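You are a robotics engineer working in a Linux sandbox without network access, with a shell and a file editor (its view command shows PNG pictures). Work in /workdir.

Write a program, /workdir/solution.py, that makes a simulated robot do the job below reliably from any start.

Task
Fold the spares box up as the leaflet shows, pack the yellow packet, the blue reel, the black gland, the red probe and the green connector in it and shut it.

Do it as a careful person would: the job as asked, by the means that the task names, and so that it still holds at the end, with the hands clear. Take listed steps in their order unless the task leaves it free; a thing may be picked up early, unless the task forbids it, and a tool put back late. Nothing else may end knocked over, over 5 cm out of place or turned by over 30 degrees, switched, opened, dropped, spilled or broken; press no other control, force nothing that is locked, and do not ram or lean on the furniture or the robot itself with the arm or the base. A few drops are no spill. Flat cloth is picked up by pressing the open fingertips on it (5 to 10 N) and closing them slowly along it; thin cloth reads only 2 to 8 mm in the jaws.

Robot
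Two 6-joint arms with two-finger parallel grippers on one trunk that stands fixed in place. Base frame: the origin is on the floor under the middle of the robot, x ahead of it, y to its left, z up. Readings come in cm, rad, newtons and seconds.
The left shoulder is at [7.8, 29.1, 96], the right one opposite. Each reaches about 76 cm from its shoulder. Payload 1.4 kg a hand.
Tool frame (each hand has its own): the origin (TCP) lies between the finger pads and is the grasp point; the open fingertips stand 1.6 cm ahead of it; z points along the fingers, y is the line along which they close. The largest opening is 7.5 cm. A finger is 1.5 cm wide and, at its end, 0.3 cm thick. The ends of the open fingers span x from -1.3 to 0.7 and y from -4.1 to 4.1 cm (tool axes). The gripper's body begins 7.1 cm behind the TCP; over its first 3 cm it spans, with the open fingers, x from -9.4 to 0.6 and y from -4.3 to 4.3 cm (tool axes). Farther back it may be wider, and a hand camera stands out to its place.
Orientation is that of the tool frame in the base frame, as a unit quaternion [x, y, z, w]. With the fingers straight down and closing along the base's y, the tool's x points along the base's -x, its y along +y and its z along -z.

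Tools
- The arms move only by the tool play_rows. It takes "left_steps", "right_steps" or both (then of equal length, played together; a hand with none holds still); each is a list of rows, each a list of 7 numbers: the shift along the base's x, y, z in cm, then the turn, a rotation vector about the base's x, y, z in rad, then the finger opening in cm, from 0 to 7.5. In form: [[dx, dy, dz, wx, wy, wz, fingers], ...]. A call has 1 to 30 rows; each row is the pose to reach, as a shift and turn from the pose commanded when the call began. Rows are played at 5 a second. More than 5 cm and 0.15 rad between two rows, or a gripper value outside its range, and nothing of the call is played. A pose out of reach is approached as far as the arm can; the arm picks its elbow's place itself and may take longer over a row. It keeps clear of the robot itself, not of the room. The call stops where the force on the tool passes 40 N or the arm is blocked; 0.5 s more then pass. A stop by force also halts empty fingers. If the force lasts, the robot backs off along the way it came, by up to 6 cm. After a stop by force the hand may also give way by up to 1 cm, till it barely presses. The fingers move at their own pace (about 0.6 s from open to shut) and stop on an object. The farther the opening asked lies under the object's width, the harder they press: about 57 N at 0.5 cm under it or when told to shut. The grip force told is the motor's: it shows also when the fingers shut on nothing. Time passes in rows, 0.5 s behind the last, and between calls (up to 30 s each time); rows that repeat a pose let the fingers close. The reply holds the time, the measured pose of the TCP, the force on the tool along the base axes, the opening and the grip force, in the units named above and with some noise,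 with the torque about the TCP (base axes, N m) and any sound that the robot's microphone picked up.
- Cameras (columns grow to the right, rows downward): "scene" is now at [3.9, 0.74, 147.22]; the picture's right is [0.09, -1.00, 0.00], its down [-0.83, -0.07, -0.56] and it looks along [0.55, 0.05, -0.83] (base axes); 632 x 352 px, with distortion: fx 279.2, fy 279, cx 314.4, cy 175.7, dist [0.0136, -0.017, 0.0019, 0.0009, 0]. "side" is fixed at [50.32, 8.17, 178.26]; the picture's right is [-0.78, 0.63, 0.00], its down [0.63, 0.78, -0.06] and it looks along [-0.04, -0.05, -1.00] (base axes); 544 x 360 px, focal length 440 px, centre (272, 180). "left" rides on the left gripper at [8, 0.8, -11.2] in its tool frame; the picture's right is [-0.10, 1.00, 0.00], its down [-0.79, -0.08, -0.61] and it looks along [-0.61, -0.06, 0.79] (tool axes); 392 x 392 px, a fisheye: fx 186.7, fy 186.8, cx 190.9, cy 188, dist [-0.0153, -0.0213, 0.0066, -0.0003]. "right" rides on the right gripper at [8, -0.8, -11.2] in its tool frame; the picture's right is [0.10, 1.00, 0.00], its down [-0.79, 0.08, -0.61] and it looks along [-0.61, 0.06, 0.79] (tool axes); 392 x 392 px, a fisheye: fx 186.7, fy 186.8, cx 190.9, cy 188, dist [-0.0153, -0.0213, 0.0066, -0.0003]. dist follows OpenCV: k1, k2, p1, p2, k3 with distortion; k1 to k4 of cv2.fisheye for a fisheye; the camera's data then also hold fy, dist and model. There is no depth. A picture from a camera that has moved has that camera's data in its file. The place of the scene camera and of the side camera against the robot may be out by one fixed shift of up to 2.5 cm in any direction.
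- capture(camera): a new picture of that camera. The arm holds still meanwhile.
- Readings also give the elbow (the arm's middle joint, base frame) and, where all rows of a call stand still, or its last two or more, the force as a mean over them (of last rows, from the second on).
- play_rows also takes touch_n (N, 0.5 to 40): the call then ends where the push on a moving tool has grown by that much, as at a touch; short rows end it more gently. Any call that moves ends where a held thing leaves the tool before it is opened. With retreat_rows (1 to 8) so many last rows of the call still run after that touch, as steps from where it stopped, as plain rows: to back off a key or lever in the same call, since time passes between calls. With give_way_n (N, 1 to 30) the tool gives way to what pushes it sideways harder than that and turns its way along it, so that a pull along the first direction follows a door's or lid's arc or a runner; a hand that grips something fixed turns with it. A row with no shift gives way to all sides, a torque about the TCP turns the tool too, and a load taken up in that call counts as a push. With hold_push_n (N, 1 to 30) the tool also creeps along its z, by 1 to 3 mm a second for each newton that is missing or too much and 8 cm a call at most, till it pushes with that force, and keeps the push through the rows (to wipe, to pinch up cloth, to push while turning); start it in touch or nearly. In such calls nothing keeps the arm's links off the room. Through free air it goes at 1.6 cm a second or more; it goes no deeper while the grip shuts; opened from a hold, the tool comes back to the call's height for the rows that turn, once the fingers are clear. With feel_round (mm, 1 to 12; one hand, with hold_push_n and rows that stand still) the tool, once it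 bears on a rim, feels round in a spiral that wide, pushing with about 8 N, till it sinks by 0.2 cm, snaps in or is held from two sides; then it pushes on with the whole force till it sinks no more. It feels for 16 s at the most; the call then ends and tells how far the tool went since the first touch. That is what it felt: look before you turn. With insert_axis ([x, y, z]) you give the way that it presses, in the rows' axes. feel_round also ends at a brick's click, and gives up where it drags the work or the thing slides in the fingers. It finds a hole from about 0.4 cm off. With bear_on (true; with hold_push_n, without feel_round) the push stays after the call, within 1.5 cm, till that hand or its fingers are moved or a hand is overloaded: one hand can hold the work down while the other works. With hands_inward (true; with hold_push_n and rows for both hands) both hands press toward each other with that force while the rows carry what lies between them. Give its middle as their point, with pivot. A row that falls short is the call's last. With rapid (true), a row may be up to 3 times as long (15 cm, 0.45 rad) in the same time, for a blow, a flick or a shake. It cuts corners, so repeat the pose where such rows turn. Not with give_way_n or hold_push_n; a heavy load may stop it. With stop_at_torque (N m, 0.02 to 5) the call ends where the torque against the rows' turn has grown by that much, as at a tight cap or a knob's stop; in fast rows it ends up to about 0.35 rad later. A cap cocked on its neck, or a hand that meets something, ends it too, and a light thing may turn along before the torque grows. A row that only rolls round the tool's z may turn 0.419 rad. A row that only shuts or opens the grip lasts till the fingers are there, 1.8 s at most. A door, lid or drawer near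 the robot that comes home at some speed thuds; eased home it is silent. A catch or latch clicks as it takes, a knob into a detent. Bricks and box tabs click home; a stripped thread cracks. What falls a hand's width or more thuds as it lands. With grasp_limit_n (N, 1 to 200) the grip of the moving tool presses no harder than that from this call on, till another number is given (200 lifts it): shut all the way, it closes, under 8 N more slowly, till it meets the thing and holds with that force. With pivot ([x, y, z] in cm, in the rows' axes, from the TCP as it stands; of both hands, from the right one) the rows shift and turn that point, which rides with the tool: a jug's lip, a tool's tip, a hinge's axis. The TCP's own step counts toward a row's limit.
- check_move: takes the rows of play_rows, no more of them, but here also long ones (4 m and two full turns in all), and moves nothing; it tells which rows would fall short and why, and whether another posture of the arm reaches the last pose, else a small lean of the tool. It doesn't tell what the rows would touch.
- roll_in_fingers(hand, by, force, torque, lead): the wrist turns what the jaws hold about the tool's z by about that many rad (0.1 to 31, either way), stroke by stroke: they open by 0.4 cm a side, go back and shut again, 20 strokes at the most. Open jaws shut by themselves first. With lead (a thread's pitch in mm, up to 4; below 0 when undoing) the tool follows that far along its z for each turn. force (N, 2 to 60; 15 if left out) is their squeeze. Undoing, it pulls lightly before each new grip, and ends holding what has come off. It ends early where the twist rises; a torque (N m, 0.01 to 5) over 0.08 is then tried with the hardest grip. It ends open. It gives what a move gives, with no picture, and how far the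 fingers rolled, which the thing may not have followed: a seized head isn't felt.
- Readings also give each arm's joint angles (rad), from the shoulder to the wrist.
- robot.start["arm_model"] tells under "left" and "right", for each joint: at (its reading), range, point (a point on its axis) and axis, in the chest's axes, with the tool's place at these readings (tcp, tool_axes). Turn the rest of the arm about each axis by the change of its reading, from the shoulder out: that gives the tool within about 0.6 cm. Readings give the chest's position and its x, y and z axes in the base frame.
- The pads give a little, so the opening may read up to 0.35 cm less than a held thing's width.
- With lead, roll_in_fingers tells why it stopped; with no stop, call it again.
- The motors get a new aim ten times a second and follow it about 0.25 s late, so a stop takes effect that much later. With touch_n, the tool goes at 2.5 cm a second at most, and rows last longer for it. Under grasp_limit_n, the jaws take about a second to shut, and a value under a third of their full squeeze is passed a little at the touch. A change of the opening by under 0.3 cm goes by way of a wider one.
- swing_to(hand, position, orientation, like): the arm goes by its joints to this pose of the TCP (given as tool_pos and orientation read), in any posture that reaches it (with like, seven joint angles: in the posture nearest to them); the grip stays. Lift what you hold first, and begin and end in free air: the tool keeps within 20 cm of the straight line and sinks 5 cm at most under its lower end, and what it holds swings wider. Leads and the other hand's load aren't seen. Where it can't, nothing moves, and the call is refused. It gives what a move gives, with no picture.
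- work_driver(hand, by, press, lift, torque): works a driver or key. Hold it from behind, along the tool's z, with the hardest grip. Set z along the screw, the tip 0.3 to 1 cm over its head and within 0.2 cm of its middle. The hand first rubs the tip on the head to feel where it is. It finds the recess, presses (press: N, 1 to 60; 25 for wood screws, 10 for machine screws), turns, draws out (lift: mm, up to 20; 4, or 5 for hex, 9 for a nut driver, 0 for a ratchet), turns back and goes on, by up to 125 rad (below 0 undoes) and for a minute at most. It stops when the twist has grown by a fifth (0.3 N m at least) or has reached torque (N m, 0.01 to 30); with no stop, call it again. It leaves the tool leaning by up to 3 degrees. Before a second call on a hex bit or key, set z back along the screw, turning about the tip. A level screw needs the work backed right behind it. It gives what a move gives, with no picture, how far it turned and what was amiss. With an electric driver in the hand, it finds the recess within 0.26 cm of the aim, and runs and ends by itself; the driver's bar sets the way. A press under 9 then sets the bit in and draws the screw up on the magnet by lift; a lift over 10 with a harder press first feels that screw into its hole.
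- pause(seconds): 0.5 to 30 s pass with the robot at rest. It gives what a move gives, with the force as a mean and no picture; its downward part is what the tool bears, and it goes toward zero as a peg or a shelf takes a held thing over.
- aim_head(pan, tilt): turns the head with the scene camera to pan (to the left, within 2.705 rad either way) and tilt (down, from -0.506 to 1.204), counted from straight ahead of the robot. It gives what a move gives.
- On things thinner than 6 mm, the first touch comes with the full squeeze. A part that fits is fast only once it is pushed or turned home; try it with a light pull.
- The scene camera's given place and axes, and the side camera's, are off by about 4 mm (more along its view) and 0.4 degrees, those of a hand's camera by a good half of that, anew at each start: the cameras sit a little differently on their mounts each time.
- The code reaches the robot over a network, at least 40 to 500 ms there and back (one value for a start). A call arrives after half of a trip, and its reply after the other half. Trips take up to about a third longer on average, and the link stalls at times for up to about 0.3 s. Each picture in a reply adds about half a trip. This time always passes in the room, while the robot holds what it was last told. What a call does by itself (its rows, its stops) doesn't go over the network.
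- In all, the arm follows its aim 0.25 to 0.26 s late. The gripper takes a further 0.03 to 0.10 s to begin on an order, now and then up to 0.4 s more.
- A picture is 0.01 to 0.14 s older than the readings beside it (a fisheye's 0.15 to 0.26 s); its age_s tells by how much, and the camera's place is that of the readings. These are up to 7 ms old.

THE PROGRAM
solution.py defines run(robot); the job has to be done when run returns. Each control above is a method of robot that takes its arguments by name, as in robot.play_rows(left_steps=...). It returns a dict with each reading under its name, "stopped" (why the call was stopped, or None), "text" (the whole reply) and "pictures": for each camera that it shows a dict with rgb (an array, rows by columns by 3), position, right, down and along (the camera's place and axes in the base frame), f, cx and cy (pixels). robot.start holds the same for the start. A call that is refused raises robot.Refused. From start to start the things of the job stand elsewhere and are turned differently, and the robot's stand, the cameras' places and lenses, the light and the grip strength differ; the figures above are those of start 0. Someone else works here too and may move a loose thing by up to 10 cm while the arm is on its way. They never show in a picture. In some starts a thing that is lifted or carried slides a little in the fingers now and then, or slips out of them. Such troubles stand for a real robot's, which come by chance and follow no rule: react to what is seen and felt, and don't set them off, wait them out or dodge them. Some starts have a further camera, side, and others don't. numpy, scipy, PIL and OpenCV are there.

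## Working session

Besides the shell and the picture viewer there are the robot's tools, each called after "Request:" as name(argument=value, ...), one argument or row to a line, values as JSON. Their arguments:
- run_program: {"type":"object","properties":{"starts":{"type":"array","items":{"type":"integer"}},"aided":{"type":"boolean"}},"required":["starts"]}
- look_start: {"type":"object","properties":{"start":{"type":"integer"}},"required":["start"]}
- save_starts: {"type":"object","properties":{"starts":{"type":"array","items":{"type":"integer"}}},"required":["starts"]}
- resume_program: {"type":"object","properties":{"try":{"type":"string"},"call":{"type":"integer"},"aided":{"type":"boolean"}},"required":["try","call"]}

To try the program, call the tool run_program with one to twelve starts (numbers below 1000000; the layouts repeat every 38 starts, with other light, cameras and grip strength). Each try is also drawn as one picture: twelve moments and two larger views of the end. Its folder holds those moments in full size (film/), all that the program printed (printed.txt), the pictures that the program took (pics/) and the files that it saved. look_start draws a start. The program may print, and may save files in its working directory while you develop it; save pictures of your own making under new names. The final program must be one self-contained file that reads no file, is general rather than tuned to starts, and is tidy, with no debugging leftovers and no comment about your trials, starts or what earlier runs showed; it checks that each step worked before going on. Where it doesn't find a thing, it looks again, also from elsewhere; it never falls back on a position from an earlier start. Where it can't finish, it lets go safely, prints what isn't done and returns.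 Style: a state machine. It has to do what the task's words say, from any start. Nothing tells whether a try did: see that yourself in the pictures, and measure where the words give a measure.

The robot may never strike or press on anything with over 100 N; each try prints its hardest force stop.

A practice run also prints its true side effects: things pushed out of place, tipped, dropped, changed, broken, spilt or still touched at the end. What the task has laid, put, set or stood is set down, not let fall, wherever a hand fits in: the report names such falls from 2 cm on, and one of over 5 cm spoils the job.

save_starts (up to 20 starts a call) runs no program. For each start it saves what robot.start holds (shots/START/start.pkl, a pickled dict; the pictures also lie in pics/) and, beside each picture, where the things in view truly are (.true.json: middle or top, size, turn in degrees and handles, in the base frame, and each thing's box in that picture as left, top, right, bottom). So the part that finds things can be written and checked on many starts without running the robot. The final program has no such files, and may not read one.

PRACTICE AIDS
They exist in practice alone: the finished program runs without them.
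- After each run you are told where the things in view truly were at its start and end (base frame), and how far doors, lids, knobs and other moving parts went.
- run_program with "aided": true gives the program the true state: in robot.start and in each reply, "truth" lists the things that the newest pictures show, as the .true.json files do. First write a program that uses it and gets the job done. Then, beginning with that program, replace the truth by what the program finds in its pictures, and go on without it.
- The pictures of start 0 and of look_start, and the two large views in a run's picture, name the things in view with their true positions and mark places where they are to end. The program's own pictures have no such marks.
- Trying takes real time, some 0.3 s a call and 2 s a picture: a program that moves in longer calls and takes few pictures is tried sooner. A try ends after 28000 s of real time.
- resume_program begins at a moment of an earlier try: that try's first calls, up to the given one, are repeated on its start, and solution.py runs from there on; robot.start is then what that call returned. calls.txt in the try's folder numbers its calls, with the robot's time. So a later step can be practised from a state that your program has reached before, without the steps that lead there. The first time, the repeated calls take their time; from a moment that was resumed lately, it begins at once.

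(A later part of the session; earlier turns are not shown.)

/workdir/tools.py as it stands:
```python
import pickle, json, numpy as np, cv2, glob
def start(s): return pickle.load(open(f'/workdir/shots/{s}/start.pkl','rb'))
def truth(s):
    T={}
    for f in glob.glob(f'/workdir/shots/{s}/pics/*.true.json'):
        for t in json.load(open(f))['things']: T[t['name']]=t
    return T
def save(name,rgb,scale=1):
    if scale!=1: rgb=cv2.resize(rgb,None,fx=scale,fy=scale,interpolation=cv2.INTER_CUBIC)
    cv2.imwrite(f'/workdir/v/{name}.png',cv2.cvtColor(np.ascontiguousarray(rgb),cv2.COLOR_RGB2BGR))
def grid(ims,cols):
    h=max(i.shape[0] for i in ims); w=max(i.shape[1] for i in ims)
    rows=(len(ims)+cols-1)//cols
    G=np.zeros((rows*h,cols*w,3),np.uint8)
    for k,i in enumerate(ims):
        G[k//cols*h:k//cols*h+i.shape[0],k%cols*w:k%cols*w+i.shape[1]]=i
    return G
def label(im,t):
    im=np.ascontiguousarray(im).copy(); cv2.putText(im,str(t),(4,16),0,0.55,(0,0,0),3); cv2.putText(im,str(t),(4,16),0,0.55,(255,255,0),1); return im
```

```bash
cd /workdir; ls -R runs/003_start0; cat runs/003_start0/calls.txt | cut -c1-200; cut -c1-600 runs/003_start0/printed.txt | head -90
```

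```text
runs/003_start0:
calls.txt
film
film.png
pics
printed.txt
solution.py

runs/003_start0/film:
00_0s.png
01_0s.png
02_6s.png
03_6s.png
04_6s.png
05_10s.png
06_10s.png
07_13s.png
08_13s.png
09_13s.png
10_13s.png
11_13s.png

runs/003_start0/pics:
000_left.json
000_left.png
000_right.json
000_right.png
000_scene.json
000_scene.png
000_side.json
000_side.png
003_left.json
003_left.png
006_left.json
006_left.png
012_right.json
012_right.png
013_scene.json
013_scene.png
016_right.json
016_right.png
017_left.json
017_left.png
018_scene.json
018_scene.png
1 0.1 s check_move
2 3.0 s play_rows
3 3.1 s capture
4 3.3 s check_move
5 4.2 s play_rows
6 4.3 s capture
7 4.5 s check_move
8 6.1 s play_rows
9 6.3 s check_move
10 10.0 s play_rows
11 10.2 s capture
12 10.4 s capture
13 10.6 s check_move
14 12.6 s play_rows
15 12.7 s capture
16 12.9 s capture
17 13.1 s capture
/workdir/runs/003_start0 ['.link', 'solution.py', 'printed.txt', 'pics'] ['Refused', 'start']
dict_keys(['stopped', 'text', 'clock', 'left_tool_pos', 'left_orientation', 'left_force', 'left_ft_torque', 'left_finger_gap', 'left_finger_force', 'left_joint angles', 'left_elbow', 'right_tool_pos', 'right_orientation', 'right_force', 'right_ft_torque', 'right_finger_gap', 'right_finger_force', 'right_joint angles', 'right_elbow', 'chest position', 'chest axes', 'head pan, tilt', 'truth', 'pictures', 'arm_model'])
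[{'name': 'spares box', 'centre': [45.8, 1.1, 72.1], 'size': [18.3, 14.3, 0.3], 'yaw': 172.0, 'tilt': 0, 'foot_top_z': [72.0, 72.3]}, {'name': 'yellow packet', 'centre': [36.3, 29.6, 73.0], 'size': [5.6, 3.4, 2.0], 'yaw': 146.0, 'tilt': 0, 'foot_top_z': [72.0, 74.0]}, {'name': 'spares box inside', 'top': [45.8, 1.0, 72.3], 'size': [15.6, 10.6], 'yaw': 172.0}, {'name': 'blue reel', 'centre': [48.0, 29.8, 72.9], 'size': [5.2, 5.2, 1.8], 'yaw': -139.0, 'tilt': 0, 'foot_top_z': [72.0, 73.8]}, {'name': 'black gland', 'centre': [63.4, 19.1, 73.1], 'size': [2.6, 4.2, 2.3], 'yaw': -82.0, 'tilt': 0, 'f
{'stopped': None, 'text': "left hand would fall short: row 10, 11, 12 (row 10: the arm can't take that pose from this posture; short by 0.5 cm and 0.0 rad; no clear posture reaches the last pose from here; it does with the tool turned by [0.0, -0.262, 0.0] rad about the base axes)", 'left hand would fall short': "row 10, 11, 12 (row 10: the arm can't take that pose from this posture; short by 0.5 cm and 0.0 rad; no clear posture reaches the last pose from here; it does with the tool turned by [0.0, -0.262, 0.0] rad about the base axes)", 'truth': [{'name': 'spares box', 'centre': [45.8, 1.1, 7
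dict_keys(['stopped', 'text', 'clock', 'left_tool_pos', 'left_orientation', 'left_force', 'left_ft_torque', 'left_finger_gap', 'left_finger_force', 'left_joint angles', 'left_elbow', 'left hand out of reach, approached as far as the arm can', 'right_tool_pos', 'right_orientation', 'right_force', 'right_ft_torque', 'right_finger_gap', 'right_finger_force', 'right_joint angles', 'right_elbow', "left joints allow a turn about the tool's z of", 'chest position', 'chest axes', 'head pan, tilt', 'truth', 'pictures']) []
clock: 3.0
left_tool_pos: [52.71, 5.55, 92.81]
left_orientation: [-0.001, 0.985, 0.001, 0.174]
left_force: [-1.5, 1.6, -0.8]
left_ft_torque: [-0.03, -0.05, -0.01]
left_finger_gap: 7.51
left_finger_force: 0.1
left_joint angles: [0.497, 1.103, 0.0, 0.34, 1.389, 1.737, 0.473]
left_elbow: [28.63, 18.0, 107.99]
left hand out of reach, approached as far as the arm can: row 11 (row 11: joint 4 at its end (1 is at the shoulder); short by 3.0 cm and 0.035 rad)
right_tool_pos: [27.17, -45.16, 98.22]
right_orientation: [0.001, 1.0, -0.004, -0.001]
right_force: [1.4, 0.1, 0.1]
right_ft_torque: [0.0, 0.0, 0.01]
right_finger_gap: 7.49
right_finger_force: 0.0
right_joint angles: [-0.531, 0.091, 0.0, 1.721, 1.325, 1.58, -0.529]
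right_elbow: [9.88, -32.25, 122.1]
left joints allow a turn about the tool's z of: [0.175, 0.0]
chest position: [-0.01, 0.01, 96.0]
chest axes: [[1.0, 0.0, 0.0], [0.0, 1.0, 0.0], [0.0, 0.0, 1.0]]
head pan, tilt: [0.086, 0.983]
dict_keys(['stopped', 'text', 'taken', 'truth', 'pictures']) taken
{'stopped': None, 'text': "left hand would fall short: row 1, 2, 3, 4, 5 (row 1: the arm can't take that pose from this posture; short by 2.5 cm and 0.017 rad; no clear posture reaches the last pose from here)", 'left hand would fall short': "row 1, 2, 3, 4, 5 (row 1: the arm can't take that pose from this posture; short by 2.5 cm and 0.017 rad; no clear posture reaches the last pose from here)", 'truth': [{'name': 'spares box', 'centre': [45.8, 1.1, 72.1], 'size': [18.3, 14.3, 0.3], 'yaw': 172.0, 'tilt': 0, 'foot_top_z': [72.0, 72.3]}, {'name': 'yellow packet', 'centre': [36.3, 29.6, 73.0], '
dict_keys(['stopped', 'text', 'clock', 'left_tool_pos', 'left_orientation', 'left_force', 'left_ft_torque', 'left_finger_gap', 'left_finger_force', 'left_joint angles', 'left_elbow', 'left hand out of reach, approached as far as the arm can', 'right_tool_pos', 'right_orientation', 'right_force', 'right_ft_torque', 'right_finger_gap', 'right_finger_force', 'right_joint angles', 'right_elbow', "left joints allow a turn about the tool's z of", 'chest position', 'chest axes', 'head pan, tilt', 'truth', 'pictures']) []
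clock: 4.2
left_tool_pos: [53.12, 5.41, 93.31]
left_orientation: [-0.002, 0.983, -0.004, 0.184]
left_force: [1.2, 0.0, 0.7]
left_ft_torque: [0.0, 0.02, 0.01]
left_finger_gap: 7.51
left_finger_force: 0.1
left_joint angles: [0.496, 1.129, 0.0, 0.271, 1.41, 1.738, 0.471]
left_elbow: [28.73, 17.69, 107.43]
left hand out of reach, approached as far as the arm can: row 1 (row 1: the arm can't take that pose from this posture; short by 2.6 cm and 0.017 rad)
right_tool_pos: [27.17, -45.16, 98.22]
right_orientation: [0.001, 1.0, -0.004, -0.001]
right_force: [0.2, -0.3, -0.6]
right_ft_torque: [0.02, -0.05, -0.01]
right_finger_gap: 7.49
right_finger_force: 0.1
right_joint angles: [-0.531, 0.091, 0.0, 1.721, 1.325, 1.58, -0.529]
right_elbow: [9.88, -32.25, 122.1]
left joints allow a turn about the tool's z of: [0.0, -1.571]
chest position: [-0.01, 0.01, 96.0]
chest axes: [[1.0, 0.0, 0.0], [0.0, 1.0, 0.0], [0.0, 0.0, 1.0]]
head pan, tilt: [0.086, 0.983]
{'stopped': None, 'text': 'every row is in reach', 'every row is in reach': '', 'truth': [{'name': 'spares box', 'centre': [45.8, 1.1, 72.1], 'size': [18.3, 14.3, 0.3], 'yaw': 172.0, 'tilt': 0, 'foot_top_z': [72.0, 72.3]}, {'name': 'yellow packet', 'centre': [36.3, 29.6, 73.0], 'size': [5.6, 3.4, 2.0], 'yaw': 146.0, 'tilt': 0, 'foot_top_z': [72.0, 74.0]}, {'name': 'spares box inside', 'top': [45.8, 1.0, 72.3], 'size': [15.6, 10.6], 'yaw': 172.0}, {'name': 'blue reel', 'centre': [48.0, 29.8, 72.9], 'size': [5.2, 5.2, 1.8], 'yaw': -139.0, 'tilt': 0, 'foot_top_z': [72.0, 73.8]}, {'name': 'black g
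dict_keys(['stopped', 'text', 'clock', 'left_tool_pos', 'left_orientation', 'left_force', 'left_ft_torque', 'left_finger_gap', 'left_finger_force', 'left_joint angles', 'left_elbow', 'right_tool_pos', 'right_orientation', 'right_force', 'right_ft_torque', 'right_finger_gap', 'right_finger_force', 'right_joint angles', 'right_elbow', "left joints allow a turn about the tool's z of", 'chest position', 'chest axes', 'head pan, tilt', 'truth', 'pictures']) []
clock: 6.1
left_tool_pos: [39.93, 6.11, 91.55]
left_orientation: [0.002, 1.0, 0.007, -0.001]
left_force: [3.6, -3.4, 0.5]
left_ft_torque: [0.02, -0.01, 0.0]
left_finger_gap: 7.51
left_finger_force: 0.0
left_joint angles: [0.562, 0.759, 0.0, 1.035, 1.356, 1.581, 0.559]
left_elbow: [23.02, 19.24, 115.56]
right_tool_pos: [27.17, -45.16, 98.22]
right_orientation: [0.001, 1.0, -0.004, -0.001]
right_force: [0.7, -0.3, -0.1]
right_ft_torque: [0.02, -0.02, 0.03]
right_finger_gap: 7.49
right_finger_force: 0.0
right_joint angles: [-0.531, 0.091, 0.0, 1.721, 1.325, 1.58, -0.529]
right_elbow: [9.88, -32.25, 122.1]
left joints allow a turn about the tool's z of: [2.618, -1.396]
chest position: [-0.01, 0.01, 96.0]
chest axes: [[1.0, 0.0, 0.0], [0.0, 1.0, 0.0], [0.0, 0.0, 1.0]]
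head pan, tilt: [0.086, 0.983]
{'stopped': None, 'text': 'every row is in reach', 'every row is in reach': '', 'truth': [{'name': 'spares box', 'centre': [45.8, 1.1, 72.1], 'size': [18.3, 14.3, 0.3], 'yaw': 172.0, 'tilt': 0, 'foot_top_z': [72.0, 72.3]}, {'name': 'yellow packet', 'centre': [36.3, 29.6, 73.0], 'size': [5.6, 3.4, 2.0], 'yaw': 146.0, 'tilt': 0, 'foot_top_z': [72.0, 74.0]}, {'name': 'spares box inside', 'top': [45.8, 1.0, 72.3], 'size': [15.6, 10.6], 'yaw': 172.0}, {'name': 'blue reel', 'centre': [48.0, 29.8, 72.9], 'size': [5.2, 5.2, 1.8], 'yaw': -139.0, 'tilt': 0, 'foot_top_z': [72.0, 73.8]}, {'name': 'black g
dict_keys(['stopped', 'text', 'clock', 'left_tool_pos', 'left_orientation', 'left_force', 'left_ft_torque', 'left_finger_gap', 'left_finger_force', 'left_joint angles', 'left_elbow', 'right_tool_pos', 'right_orientation', 'right_force', 'right_ft_torque', 'right_finger_gap', 'right_finger_force', 'right_joint angles', 'right_elbow', "right joints allow a turn about the tool's z of", 'chest position', 'chest axes', 'head pan, tilt', 'truth', 'pictures']) []
clock: 10.0
left_tool_pos: [39.88, 6.16, 91.55]
left_orientation: [0.002, 1.0, 0.007, -0.002]
left_force: [1.3, -1.2, 0.3]
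left_ft_torque: [-0.01, -0.02, 0.0]
left_finger_gap: 7.51
left_finger_force: 0.1
left_joint angles: [0.56, 0.757, 0.0, 1.037, 1.358, 1.58, 0.557]
left_elbow: [23.02, 19.24, 115.56]
right_tool_pos: [42.15, -8.41, 98.09]
right_orientation: [-0.661, 0.668, 0.239, 0.243]
right_force: [-3.8, -0.5, -1.0]
right_ft_torque: [0.03, -0.03, -0.06]
```

```bash
cd /workdir; cat >> tools.py <<'E'
def rd(p): return cv2.cvtColor(cv2.imread(p),cv2.COLOR_BGR2RGB)
def pic(p):
    d=json.load(open(p[:-4]+'.json')); d={k:(np.array(v) if isinstance(v,list) else v) for k,v in d.items()}; d['rgb']=rd(p); return d
def last(): return sorted(glob.glob('/workdir/runs/*'))[-1]
E
python3 -c "
from tools import *
P='runs/003_start0/pics/'
save('a',grid([rd(P+n+'.png') for n in ['003_left','012_right','016_right','017_left']],2),2.2)
print(rd('runs/003_start0/film/08_13s.png').shape)
"
```

```text
(400, 640, 3)
```

View /workdir/v/a.png

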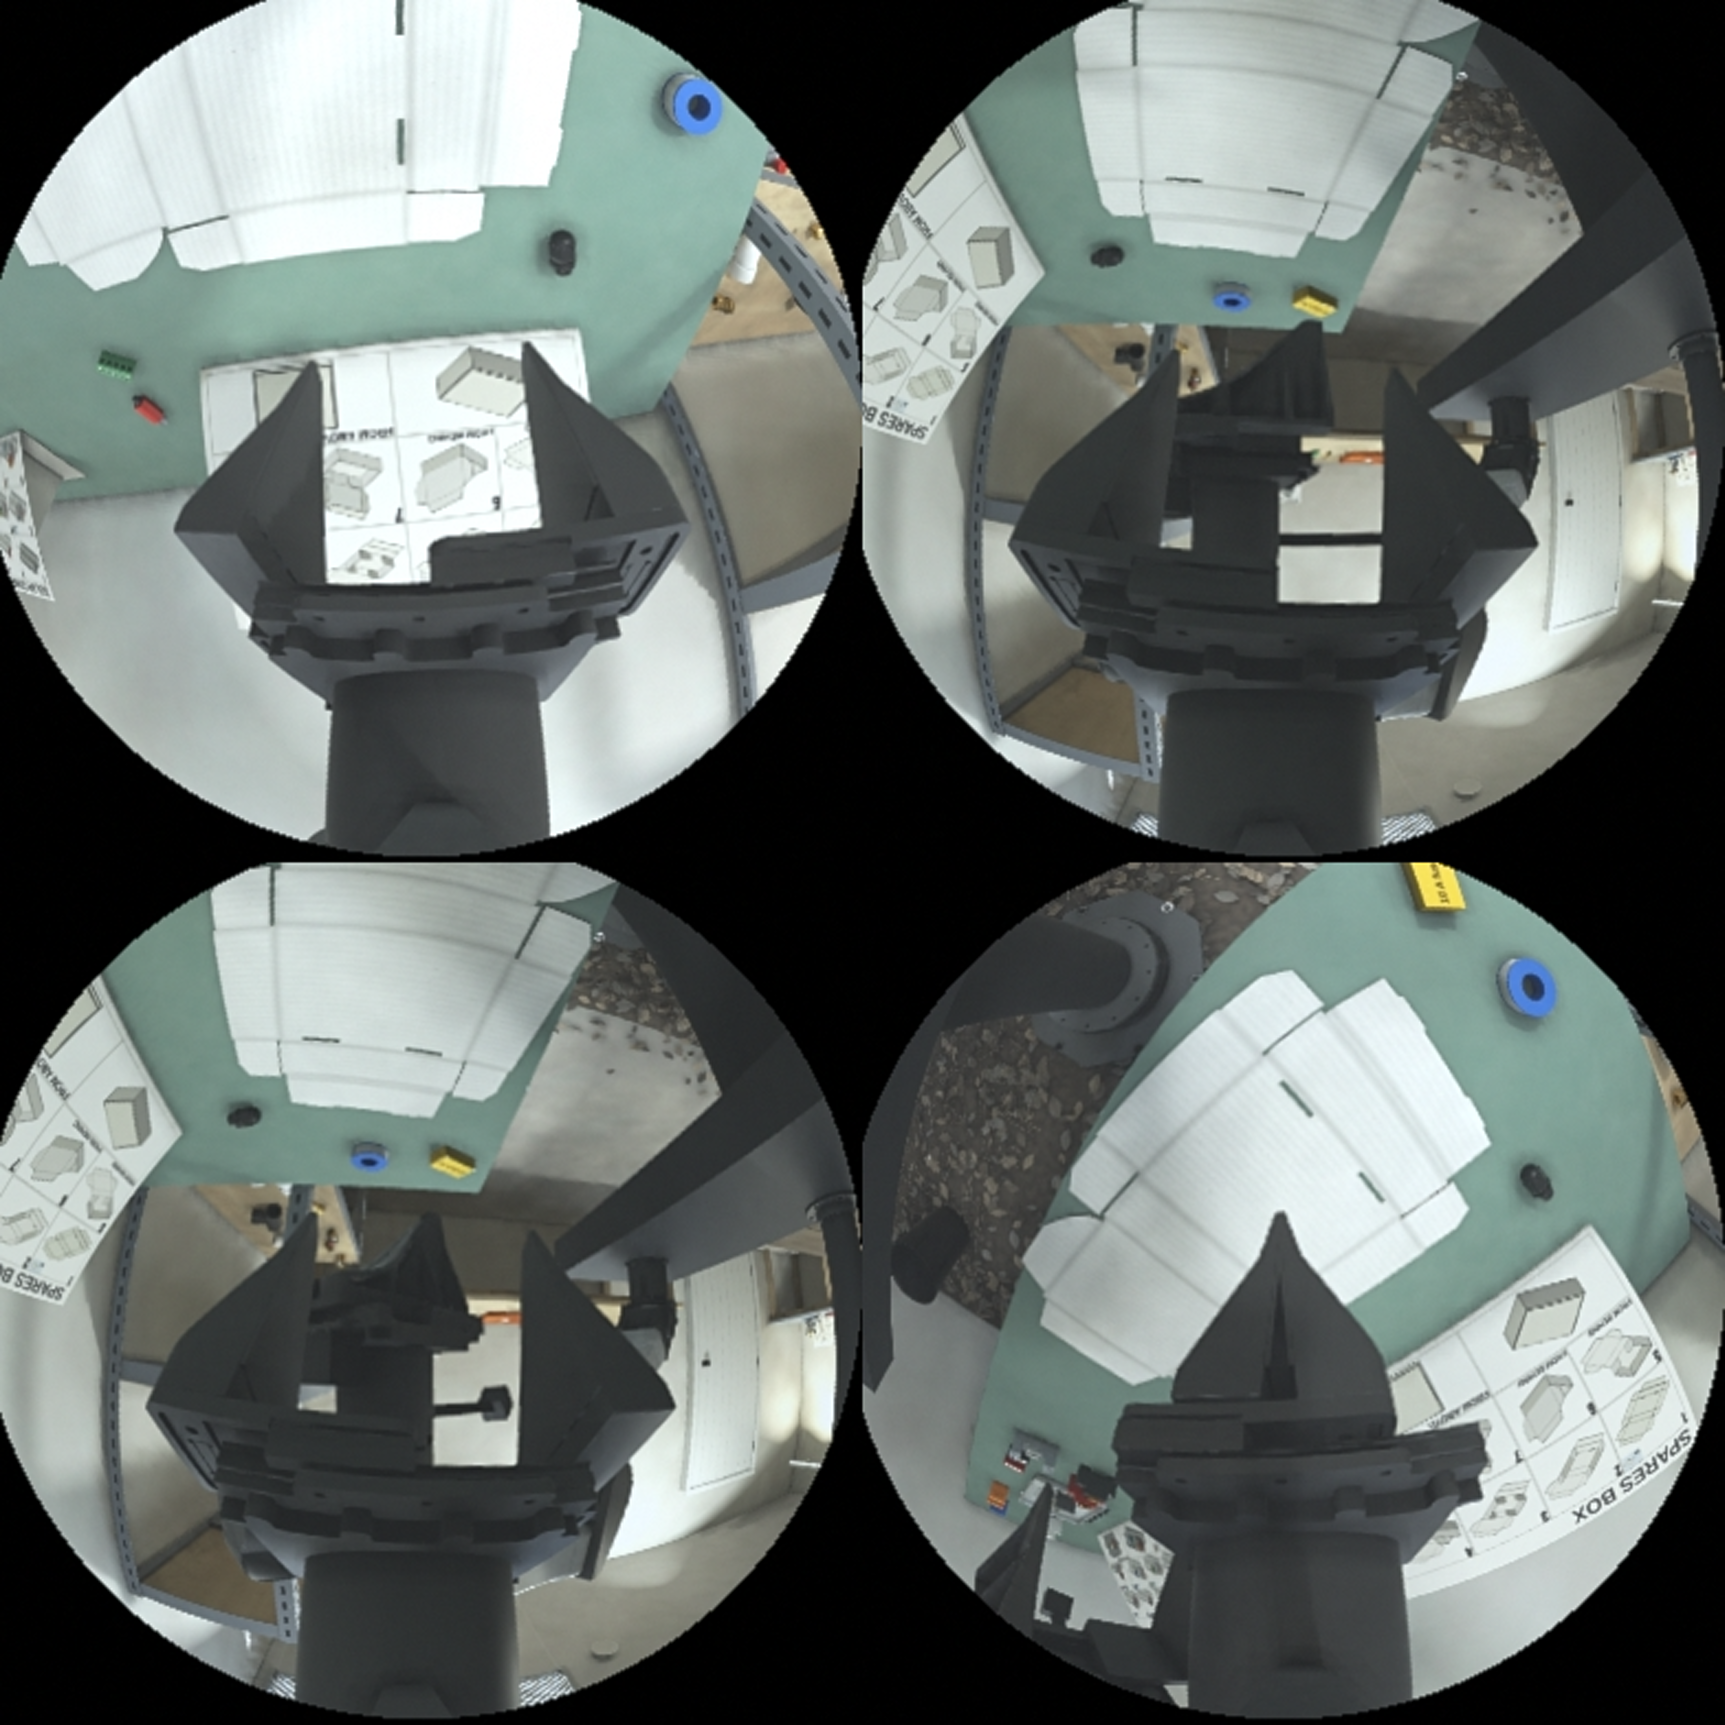

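View /workdir/runs/003_start0/film.png

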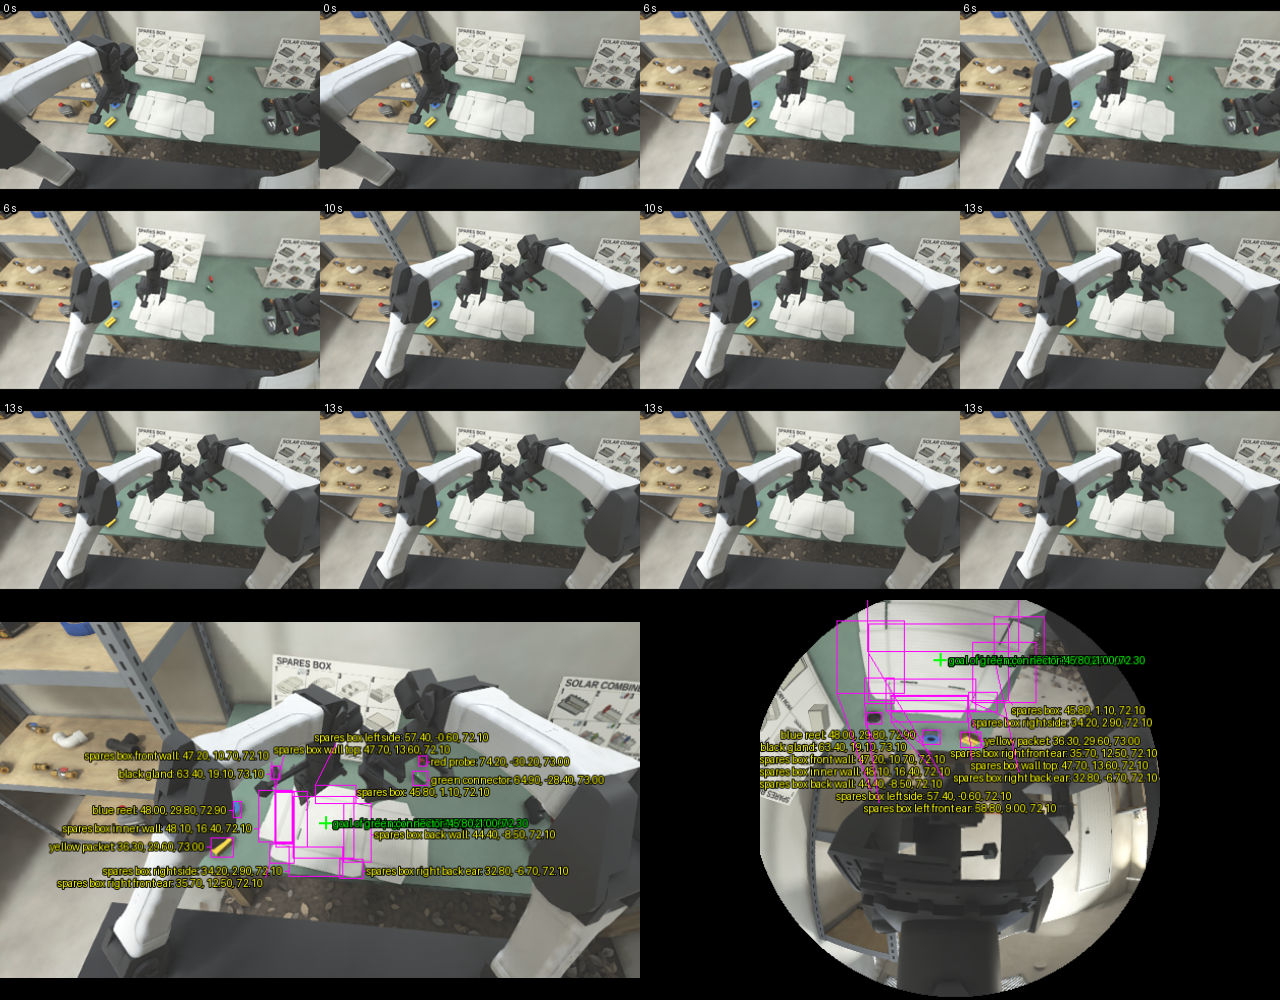

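```bash
cd /workdir; mkdir -p src; cat > src/cam.py <<'E'
import numpy as np, cv2
class Camera:
    def __init__(s, pic):
        s.rgb=pic['rgb']; s.pos=np.array(pic['position'],float)
        u,_,vt=np.linalg.svd(np.array([pic['right'],pic['down'],pic['along']],float).T); s.R=u@vt
        s.fx=pic['f']; s.fy=pic.get('fy',pic['f']); s.cx=pic['cx']; s.cy=pic['cy']
        s.fish=pic.get('model')=='fisheye'; s.dist=np.array(pic.get('dist',np.zeros(5)),float)
    def pixels(s,q):
        d=s.dist
        if s.fish:
            r=np.hypot(q[...,0],q[...,1])+1e-9; t=np.arctan2(r,q[...,2]); t2=t*t
            k=t*(1+t2*(d[0]+t2*(d[1]+t2*(d[2]+t2*d[3]))))/r
            x,y=q[...,0]*k,q[...,1]*k
        else:
            z=np.maximum(q[...,2],1e-3); a,b=q[...,0]/z,q[...,1]/z; r2=np.minimum(a*a+b*b,3)
            k=1+r2*(d[0]+r2*(d[1]+r2*d[4]))
            x=a*k+2*d[2]*a*b+d[3]*(r2+2*a*a); y=b*k+d[2]*(r2+2*b*b)+2*d[3]*a*b
        return np.stack([s.fx*x+s.cx,s.fy*y+s.cy],-1)
    def project(s,P): return s.pixels((np.asarray(P,float)-s.pos)@s.R)
E
cat > rect.py <<'E'
from tools import *
import sys; sys.path.insert(0,'src')
from cam import *
res=0.03
X,Y=np.meshgrid(np.arange(-16,16,res),np.arange(-20,31.5,res),indexing='ij')
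ims=[]
for s in range(38):
    d=start(s); T=truth(s); b=T['spares box']; a=np.radians(b['yaw']); c=b['centre']
    P=np.stack([c[0]+X*np.cos(a)-Y*np.sin(a),c[1]+X*np.sin(a)+Y*np.cos(a),X*0+72.28],-1)
    cam=Camera(d['pictures']['side']); uv=cam.project(P).astype(np.float32)
    ims.append(cv2.remap(cam.rgb,uv[...,0],uv[...,1],cv2.INTER_CUBIC))
save('a',grid([label(cv2.resize(i,None,fx=.18,fy=.18,interpolation=cv2.INTER_AREA),k) for k,i in enumerate(ims)],6))
E
python3 rect.py
```

```text
(no output)
```

View /workdir/v/a.png

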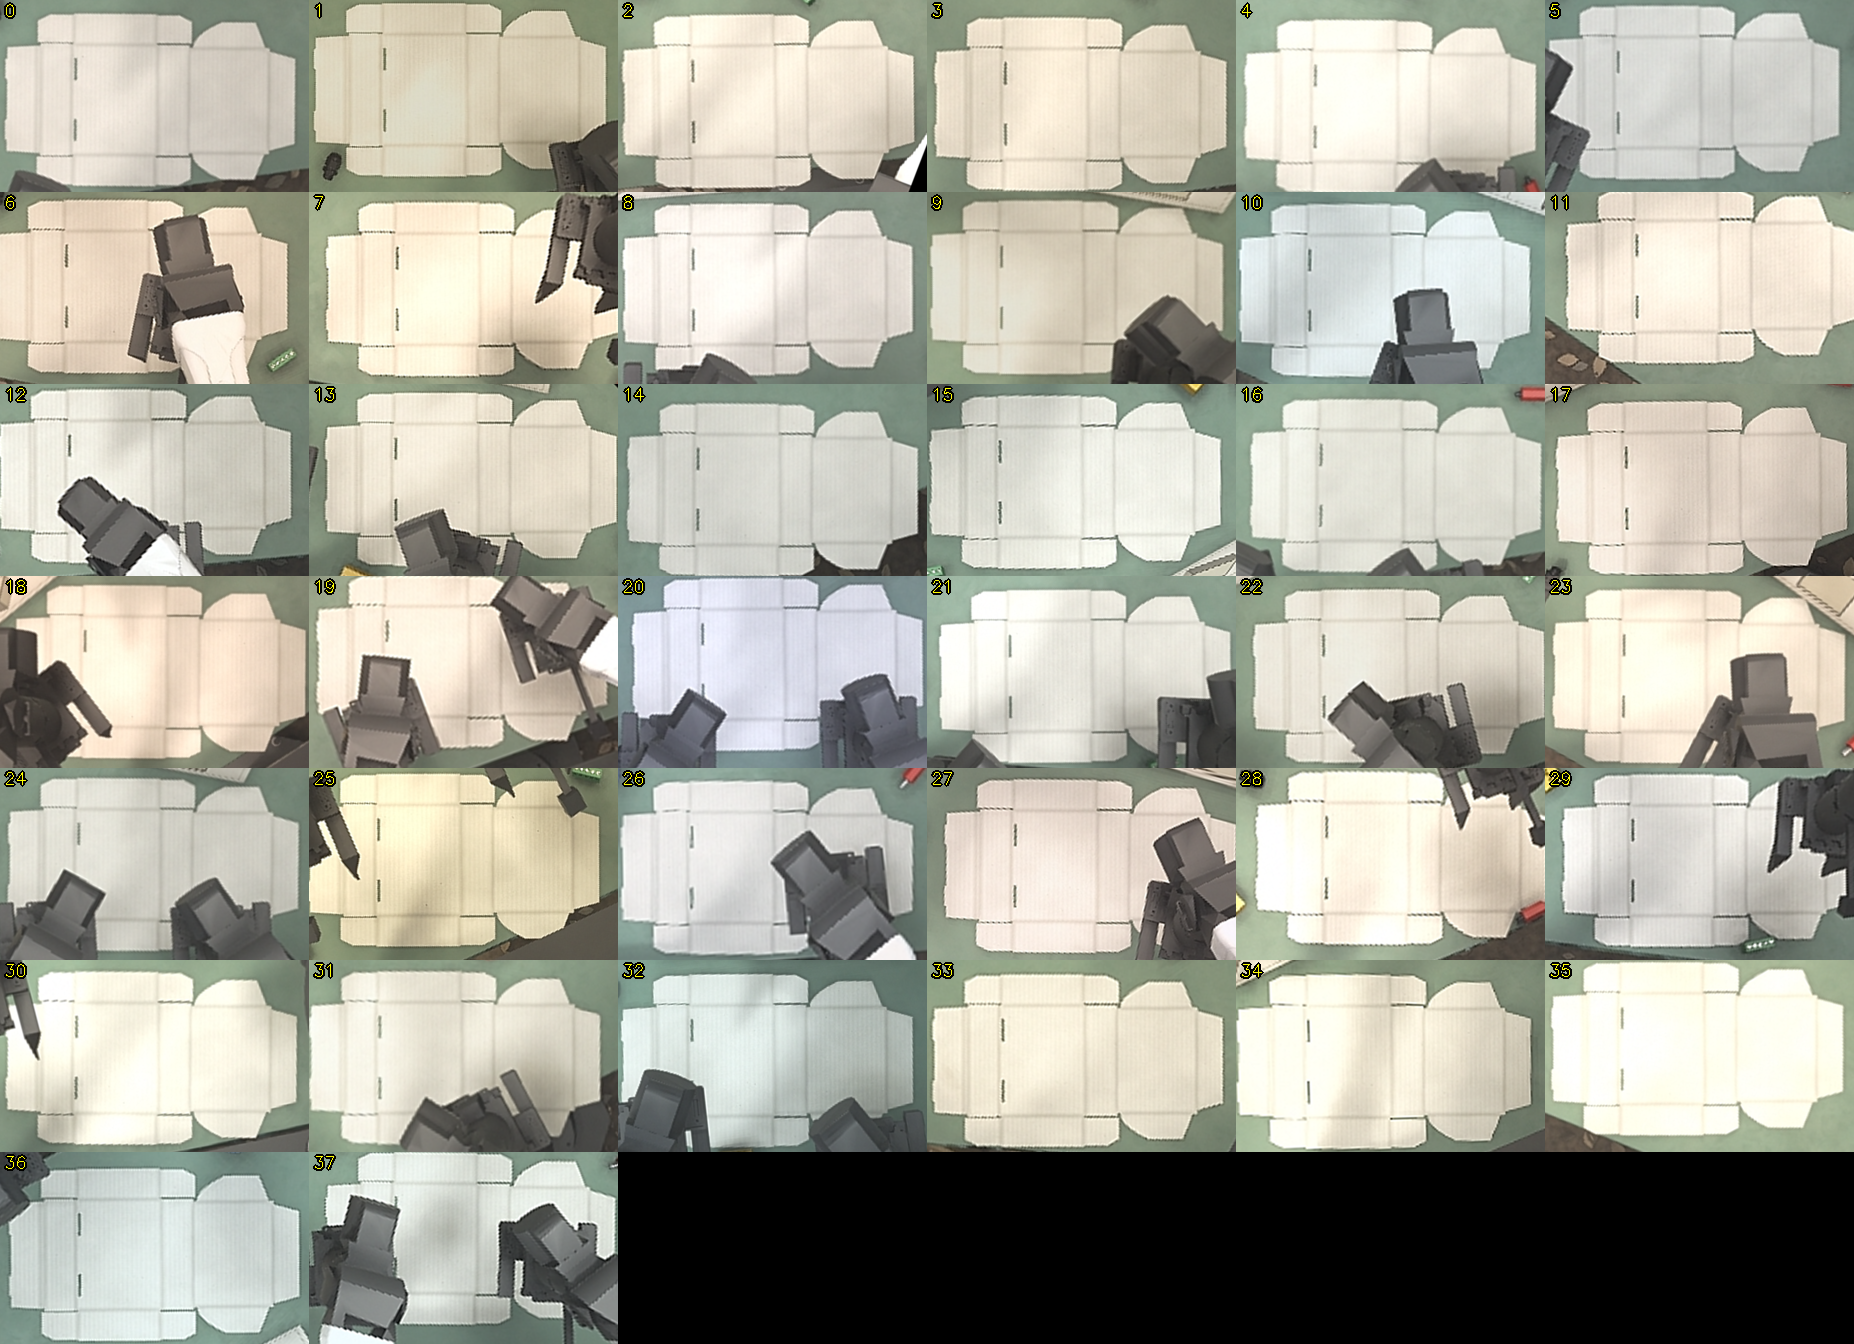

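```bash
cd /workdir; cat >> rect.py <<'E'
good=[0,2,3,11,14,15,16,17,33,34,36,8]
def g(i): 
    a=i[...,0].astype(np.float32); lo,hi=np.percentile(a,[10,70]); return (a-lo)/(hi-lo)
ref=g(ims[0]); acc=[]
for s in good:
    a=g(ims[s]); W=np.eye(2,3,dtype=np.float32)
    sh,_=cv2.phaseCorrelate(cv2.GaussianBlur(ref,(0,0),5),cv2.GaussianBlur(a,(0,0),5)); W[:,2]=sh
    for bl in (41,9):
        cc,W=cv2.findTransformECC(np.clip(ref,0.2,.8),np.clip(a,.2,.8),W,cv2.MOTION_AFFINE,(3,40,1e-5),None,bl)
    print(s,round(cc,3),W.round(3).tolist())
    if cc>.95: acc.append(cv2.warpAffine(a,W,a.shape[::-1],flags=cv2.INTER_LINEAR|cv2.WARP_INVERSE_MAP))
A=np.mean(acc,0); np.save('avg.npy',A)
im=np.clip((np.clip(A,0,1.1)**2.5)*210,0,255).astype(np.uint8); im=cv2.cvtColor(im,cv2.COLOR_GRAY2RGB)
for y in range(-20,32,1):
    c=int((y+20)/res); cv2.line(im,(c,0),(c,12),(255,0,0),1); cv2.putText(im,str(y),(c-8,26),0,.4,(255,255,0),1)
for x in range(-16,16,1):
    c=int((x+16)/res); cv2.line(im,(0,c),(10,c),(255,0,0),1); cv2.putText(im,str(x),(12,c+4),0,.4,(255,255,0),1)
save('a',im)
E
python3 rect.py
```

```text
Traceback (most recent call last):
  File "/workdir/rect.py", line 21, in <module>
    cc,W=cv2.findTransformECC(np.clip(ref,0.2,.8),np.clip(a,.2,.8),W,cv2.MOTION_AFFINE,(3,40,1e-5),None,bl)
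         ~~~~~~~~~~~~~~~~~~~~^^^^^^^^^^^^^^^^^^^^^^^^^^^^^^^^^^^^^^^^^^^^^^^^^^^^^^^^^^^^^^^^^^^^^^^^^^^^^^
cv2.error: OpenCV(4.12.0) /io/opencv/modules/video/src/ecc.cpp:393: error: (-210:Unsupported format or combination of formats) Images must have 8uC1 or 32fC1 type in function 'findTransformECC'
```

View /workdir/v/a.png

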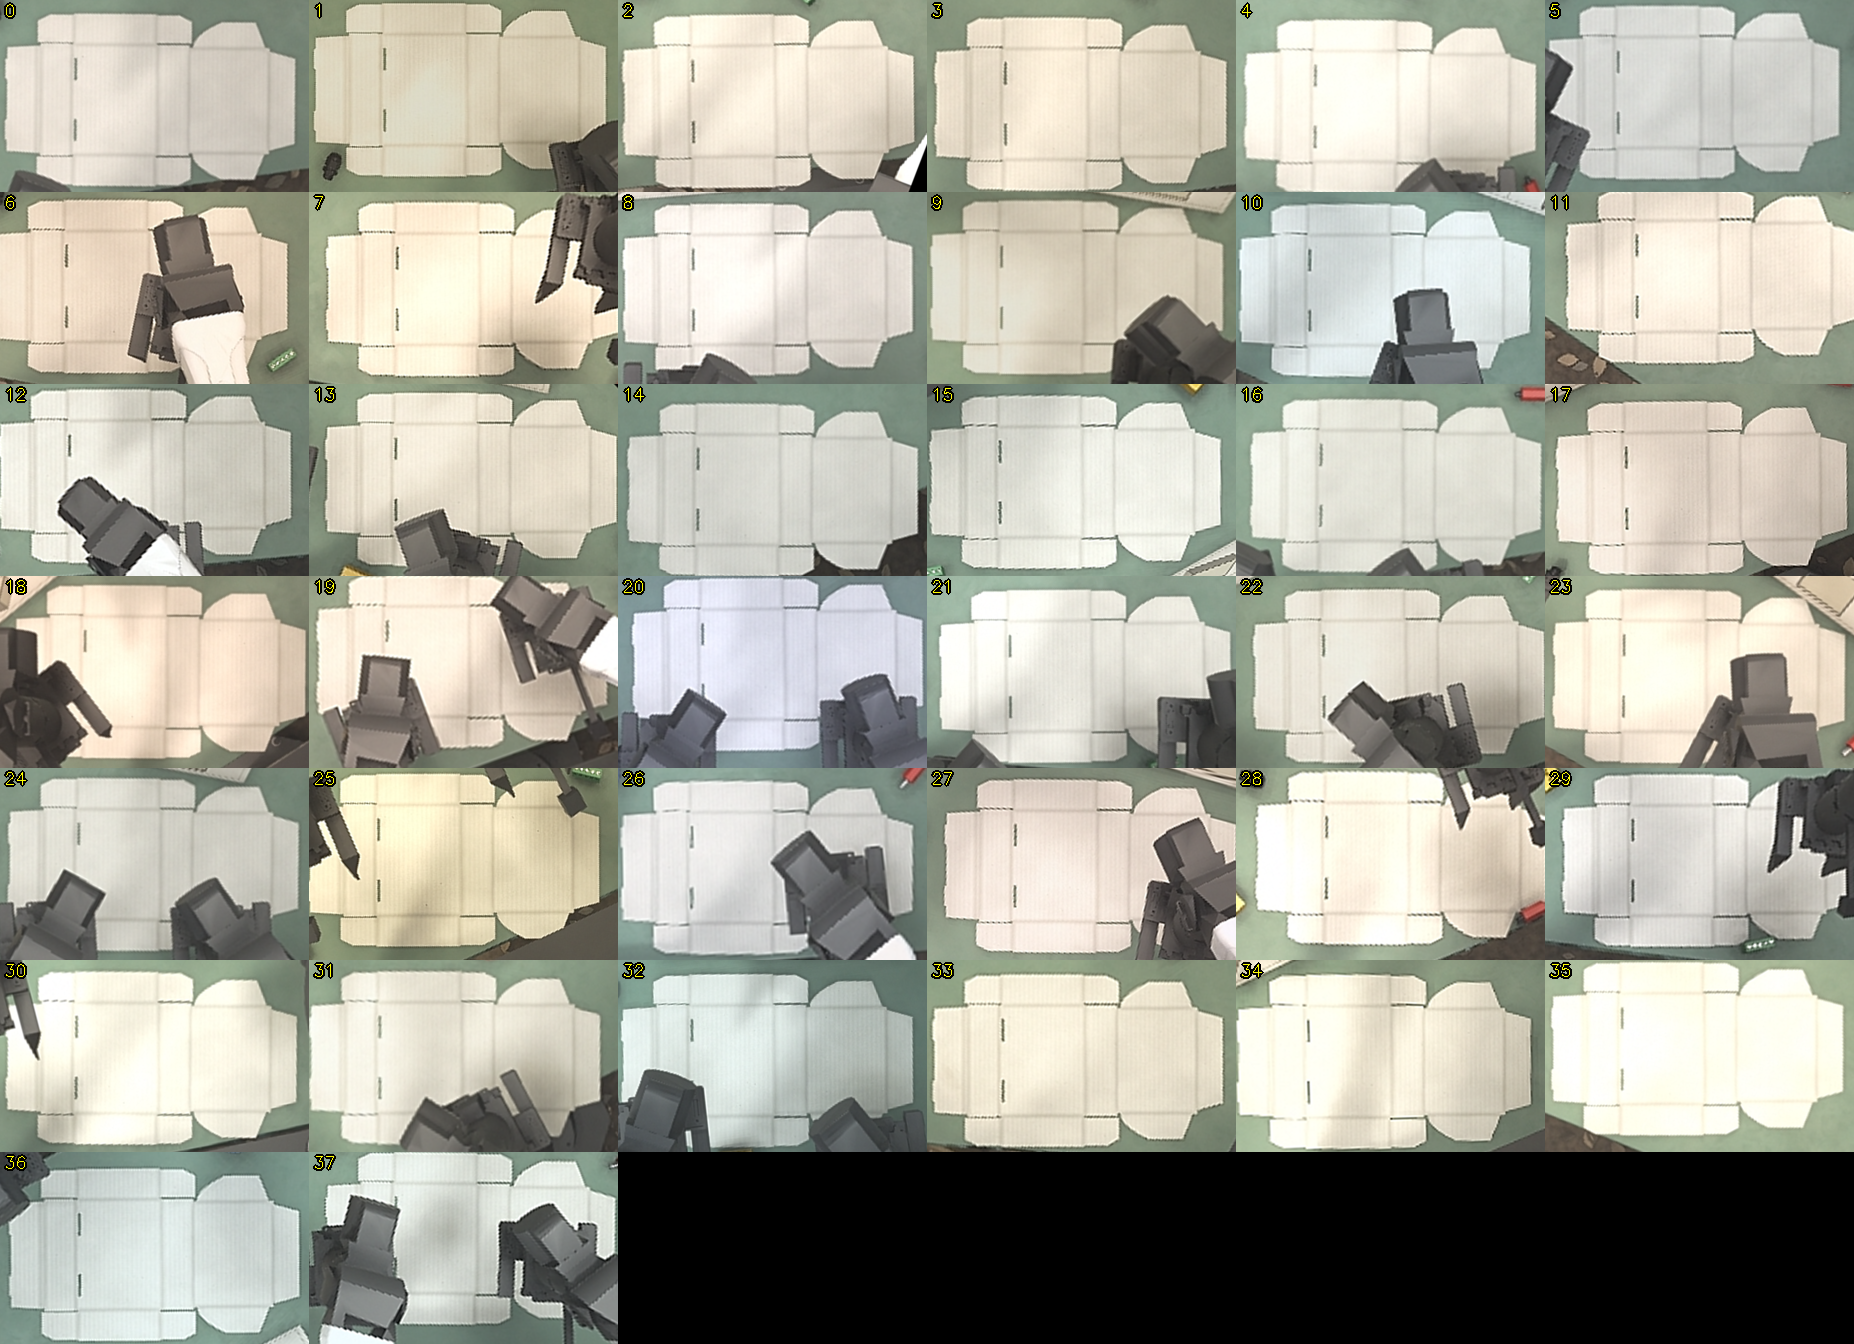

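```bash
cd /workdir; sed -i 's|return (a-lo)/(hi-lo)|return ((a-lo)/(hi-lo)).astype(np.float32)|' rect.py; python3 rect.py
```

```text
0 1.0 [[1.0, -0.0, 0.0], [0.0, 1.0, 0.0]]
2 0.961 [[1.003999948501587, 0.01899999938905239, -12.182999610900879], [-0.020999999716877937, 1.00600004196167, 17.18600082397461]]
3 0.992 [[1.00600004196167, 0.00800000037997961, 10.303999900817871], [-0.00800000037997961, 1.0069999694824219, 24.822999954223633]]
11 0.982 [[1.0080000162124634, 0.009999999776482582, 84.10299682617188], [-0.013000000268220901, 1.0099999904632568, -83.82099914550781]]
14 0.991 [[1.0010000467300415, 0.004000000189989805, 22.83099937438965], [-0.004000000189989805, 1.0019999742507935, 33.96099853515625]]
15 0.954 [[1.0019999742507935, 0.007000000216066837, -15.706999778747559], [-0.012000000104308128, 1.003000020980835, -3.2290000915527344]]
16 0.951 [[1.003000020980835, 0.004000000189989805, 49.22800064086914], [-0.004999999888241291, 1.0019999742507935, 11.010000228881836]]
17 0.985 [[1.0019999742507935, 0.01600000075995922, 25.084999084472656], [-0.019999999552965164, 1.0049999952316284, 33.0]]
33 0.992 [[1.0010000467300415, 0.009999999776482582, -2.1700000762939453], [-0.008999999612569809, 1.0019999742507935, 8.866000175476074]]
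34 0.944 [[1.0130000114440918, 0.008999999612569809, -27.847000122070312], [-0.012000000104308128, 1.0089999437332153, 13.053000450134277]]
36 0.958 [[1.0, 0.012000000104308128, 18.339000701904297], [-0.017000000923871994, 1.0010000467300415, 26.863000869750977]]
8 0.938 [[0.9990000128746033, 0.013000000268220901, -7.736999988555908], [-0.014999999664723873, 0.9940000176429749, 0.29100000858306885]]
```

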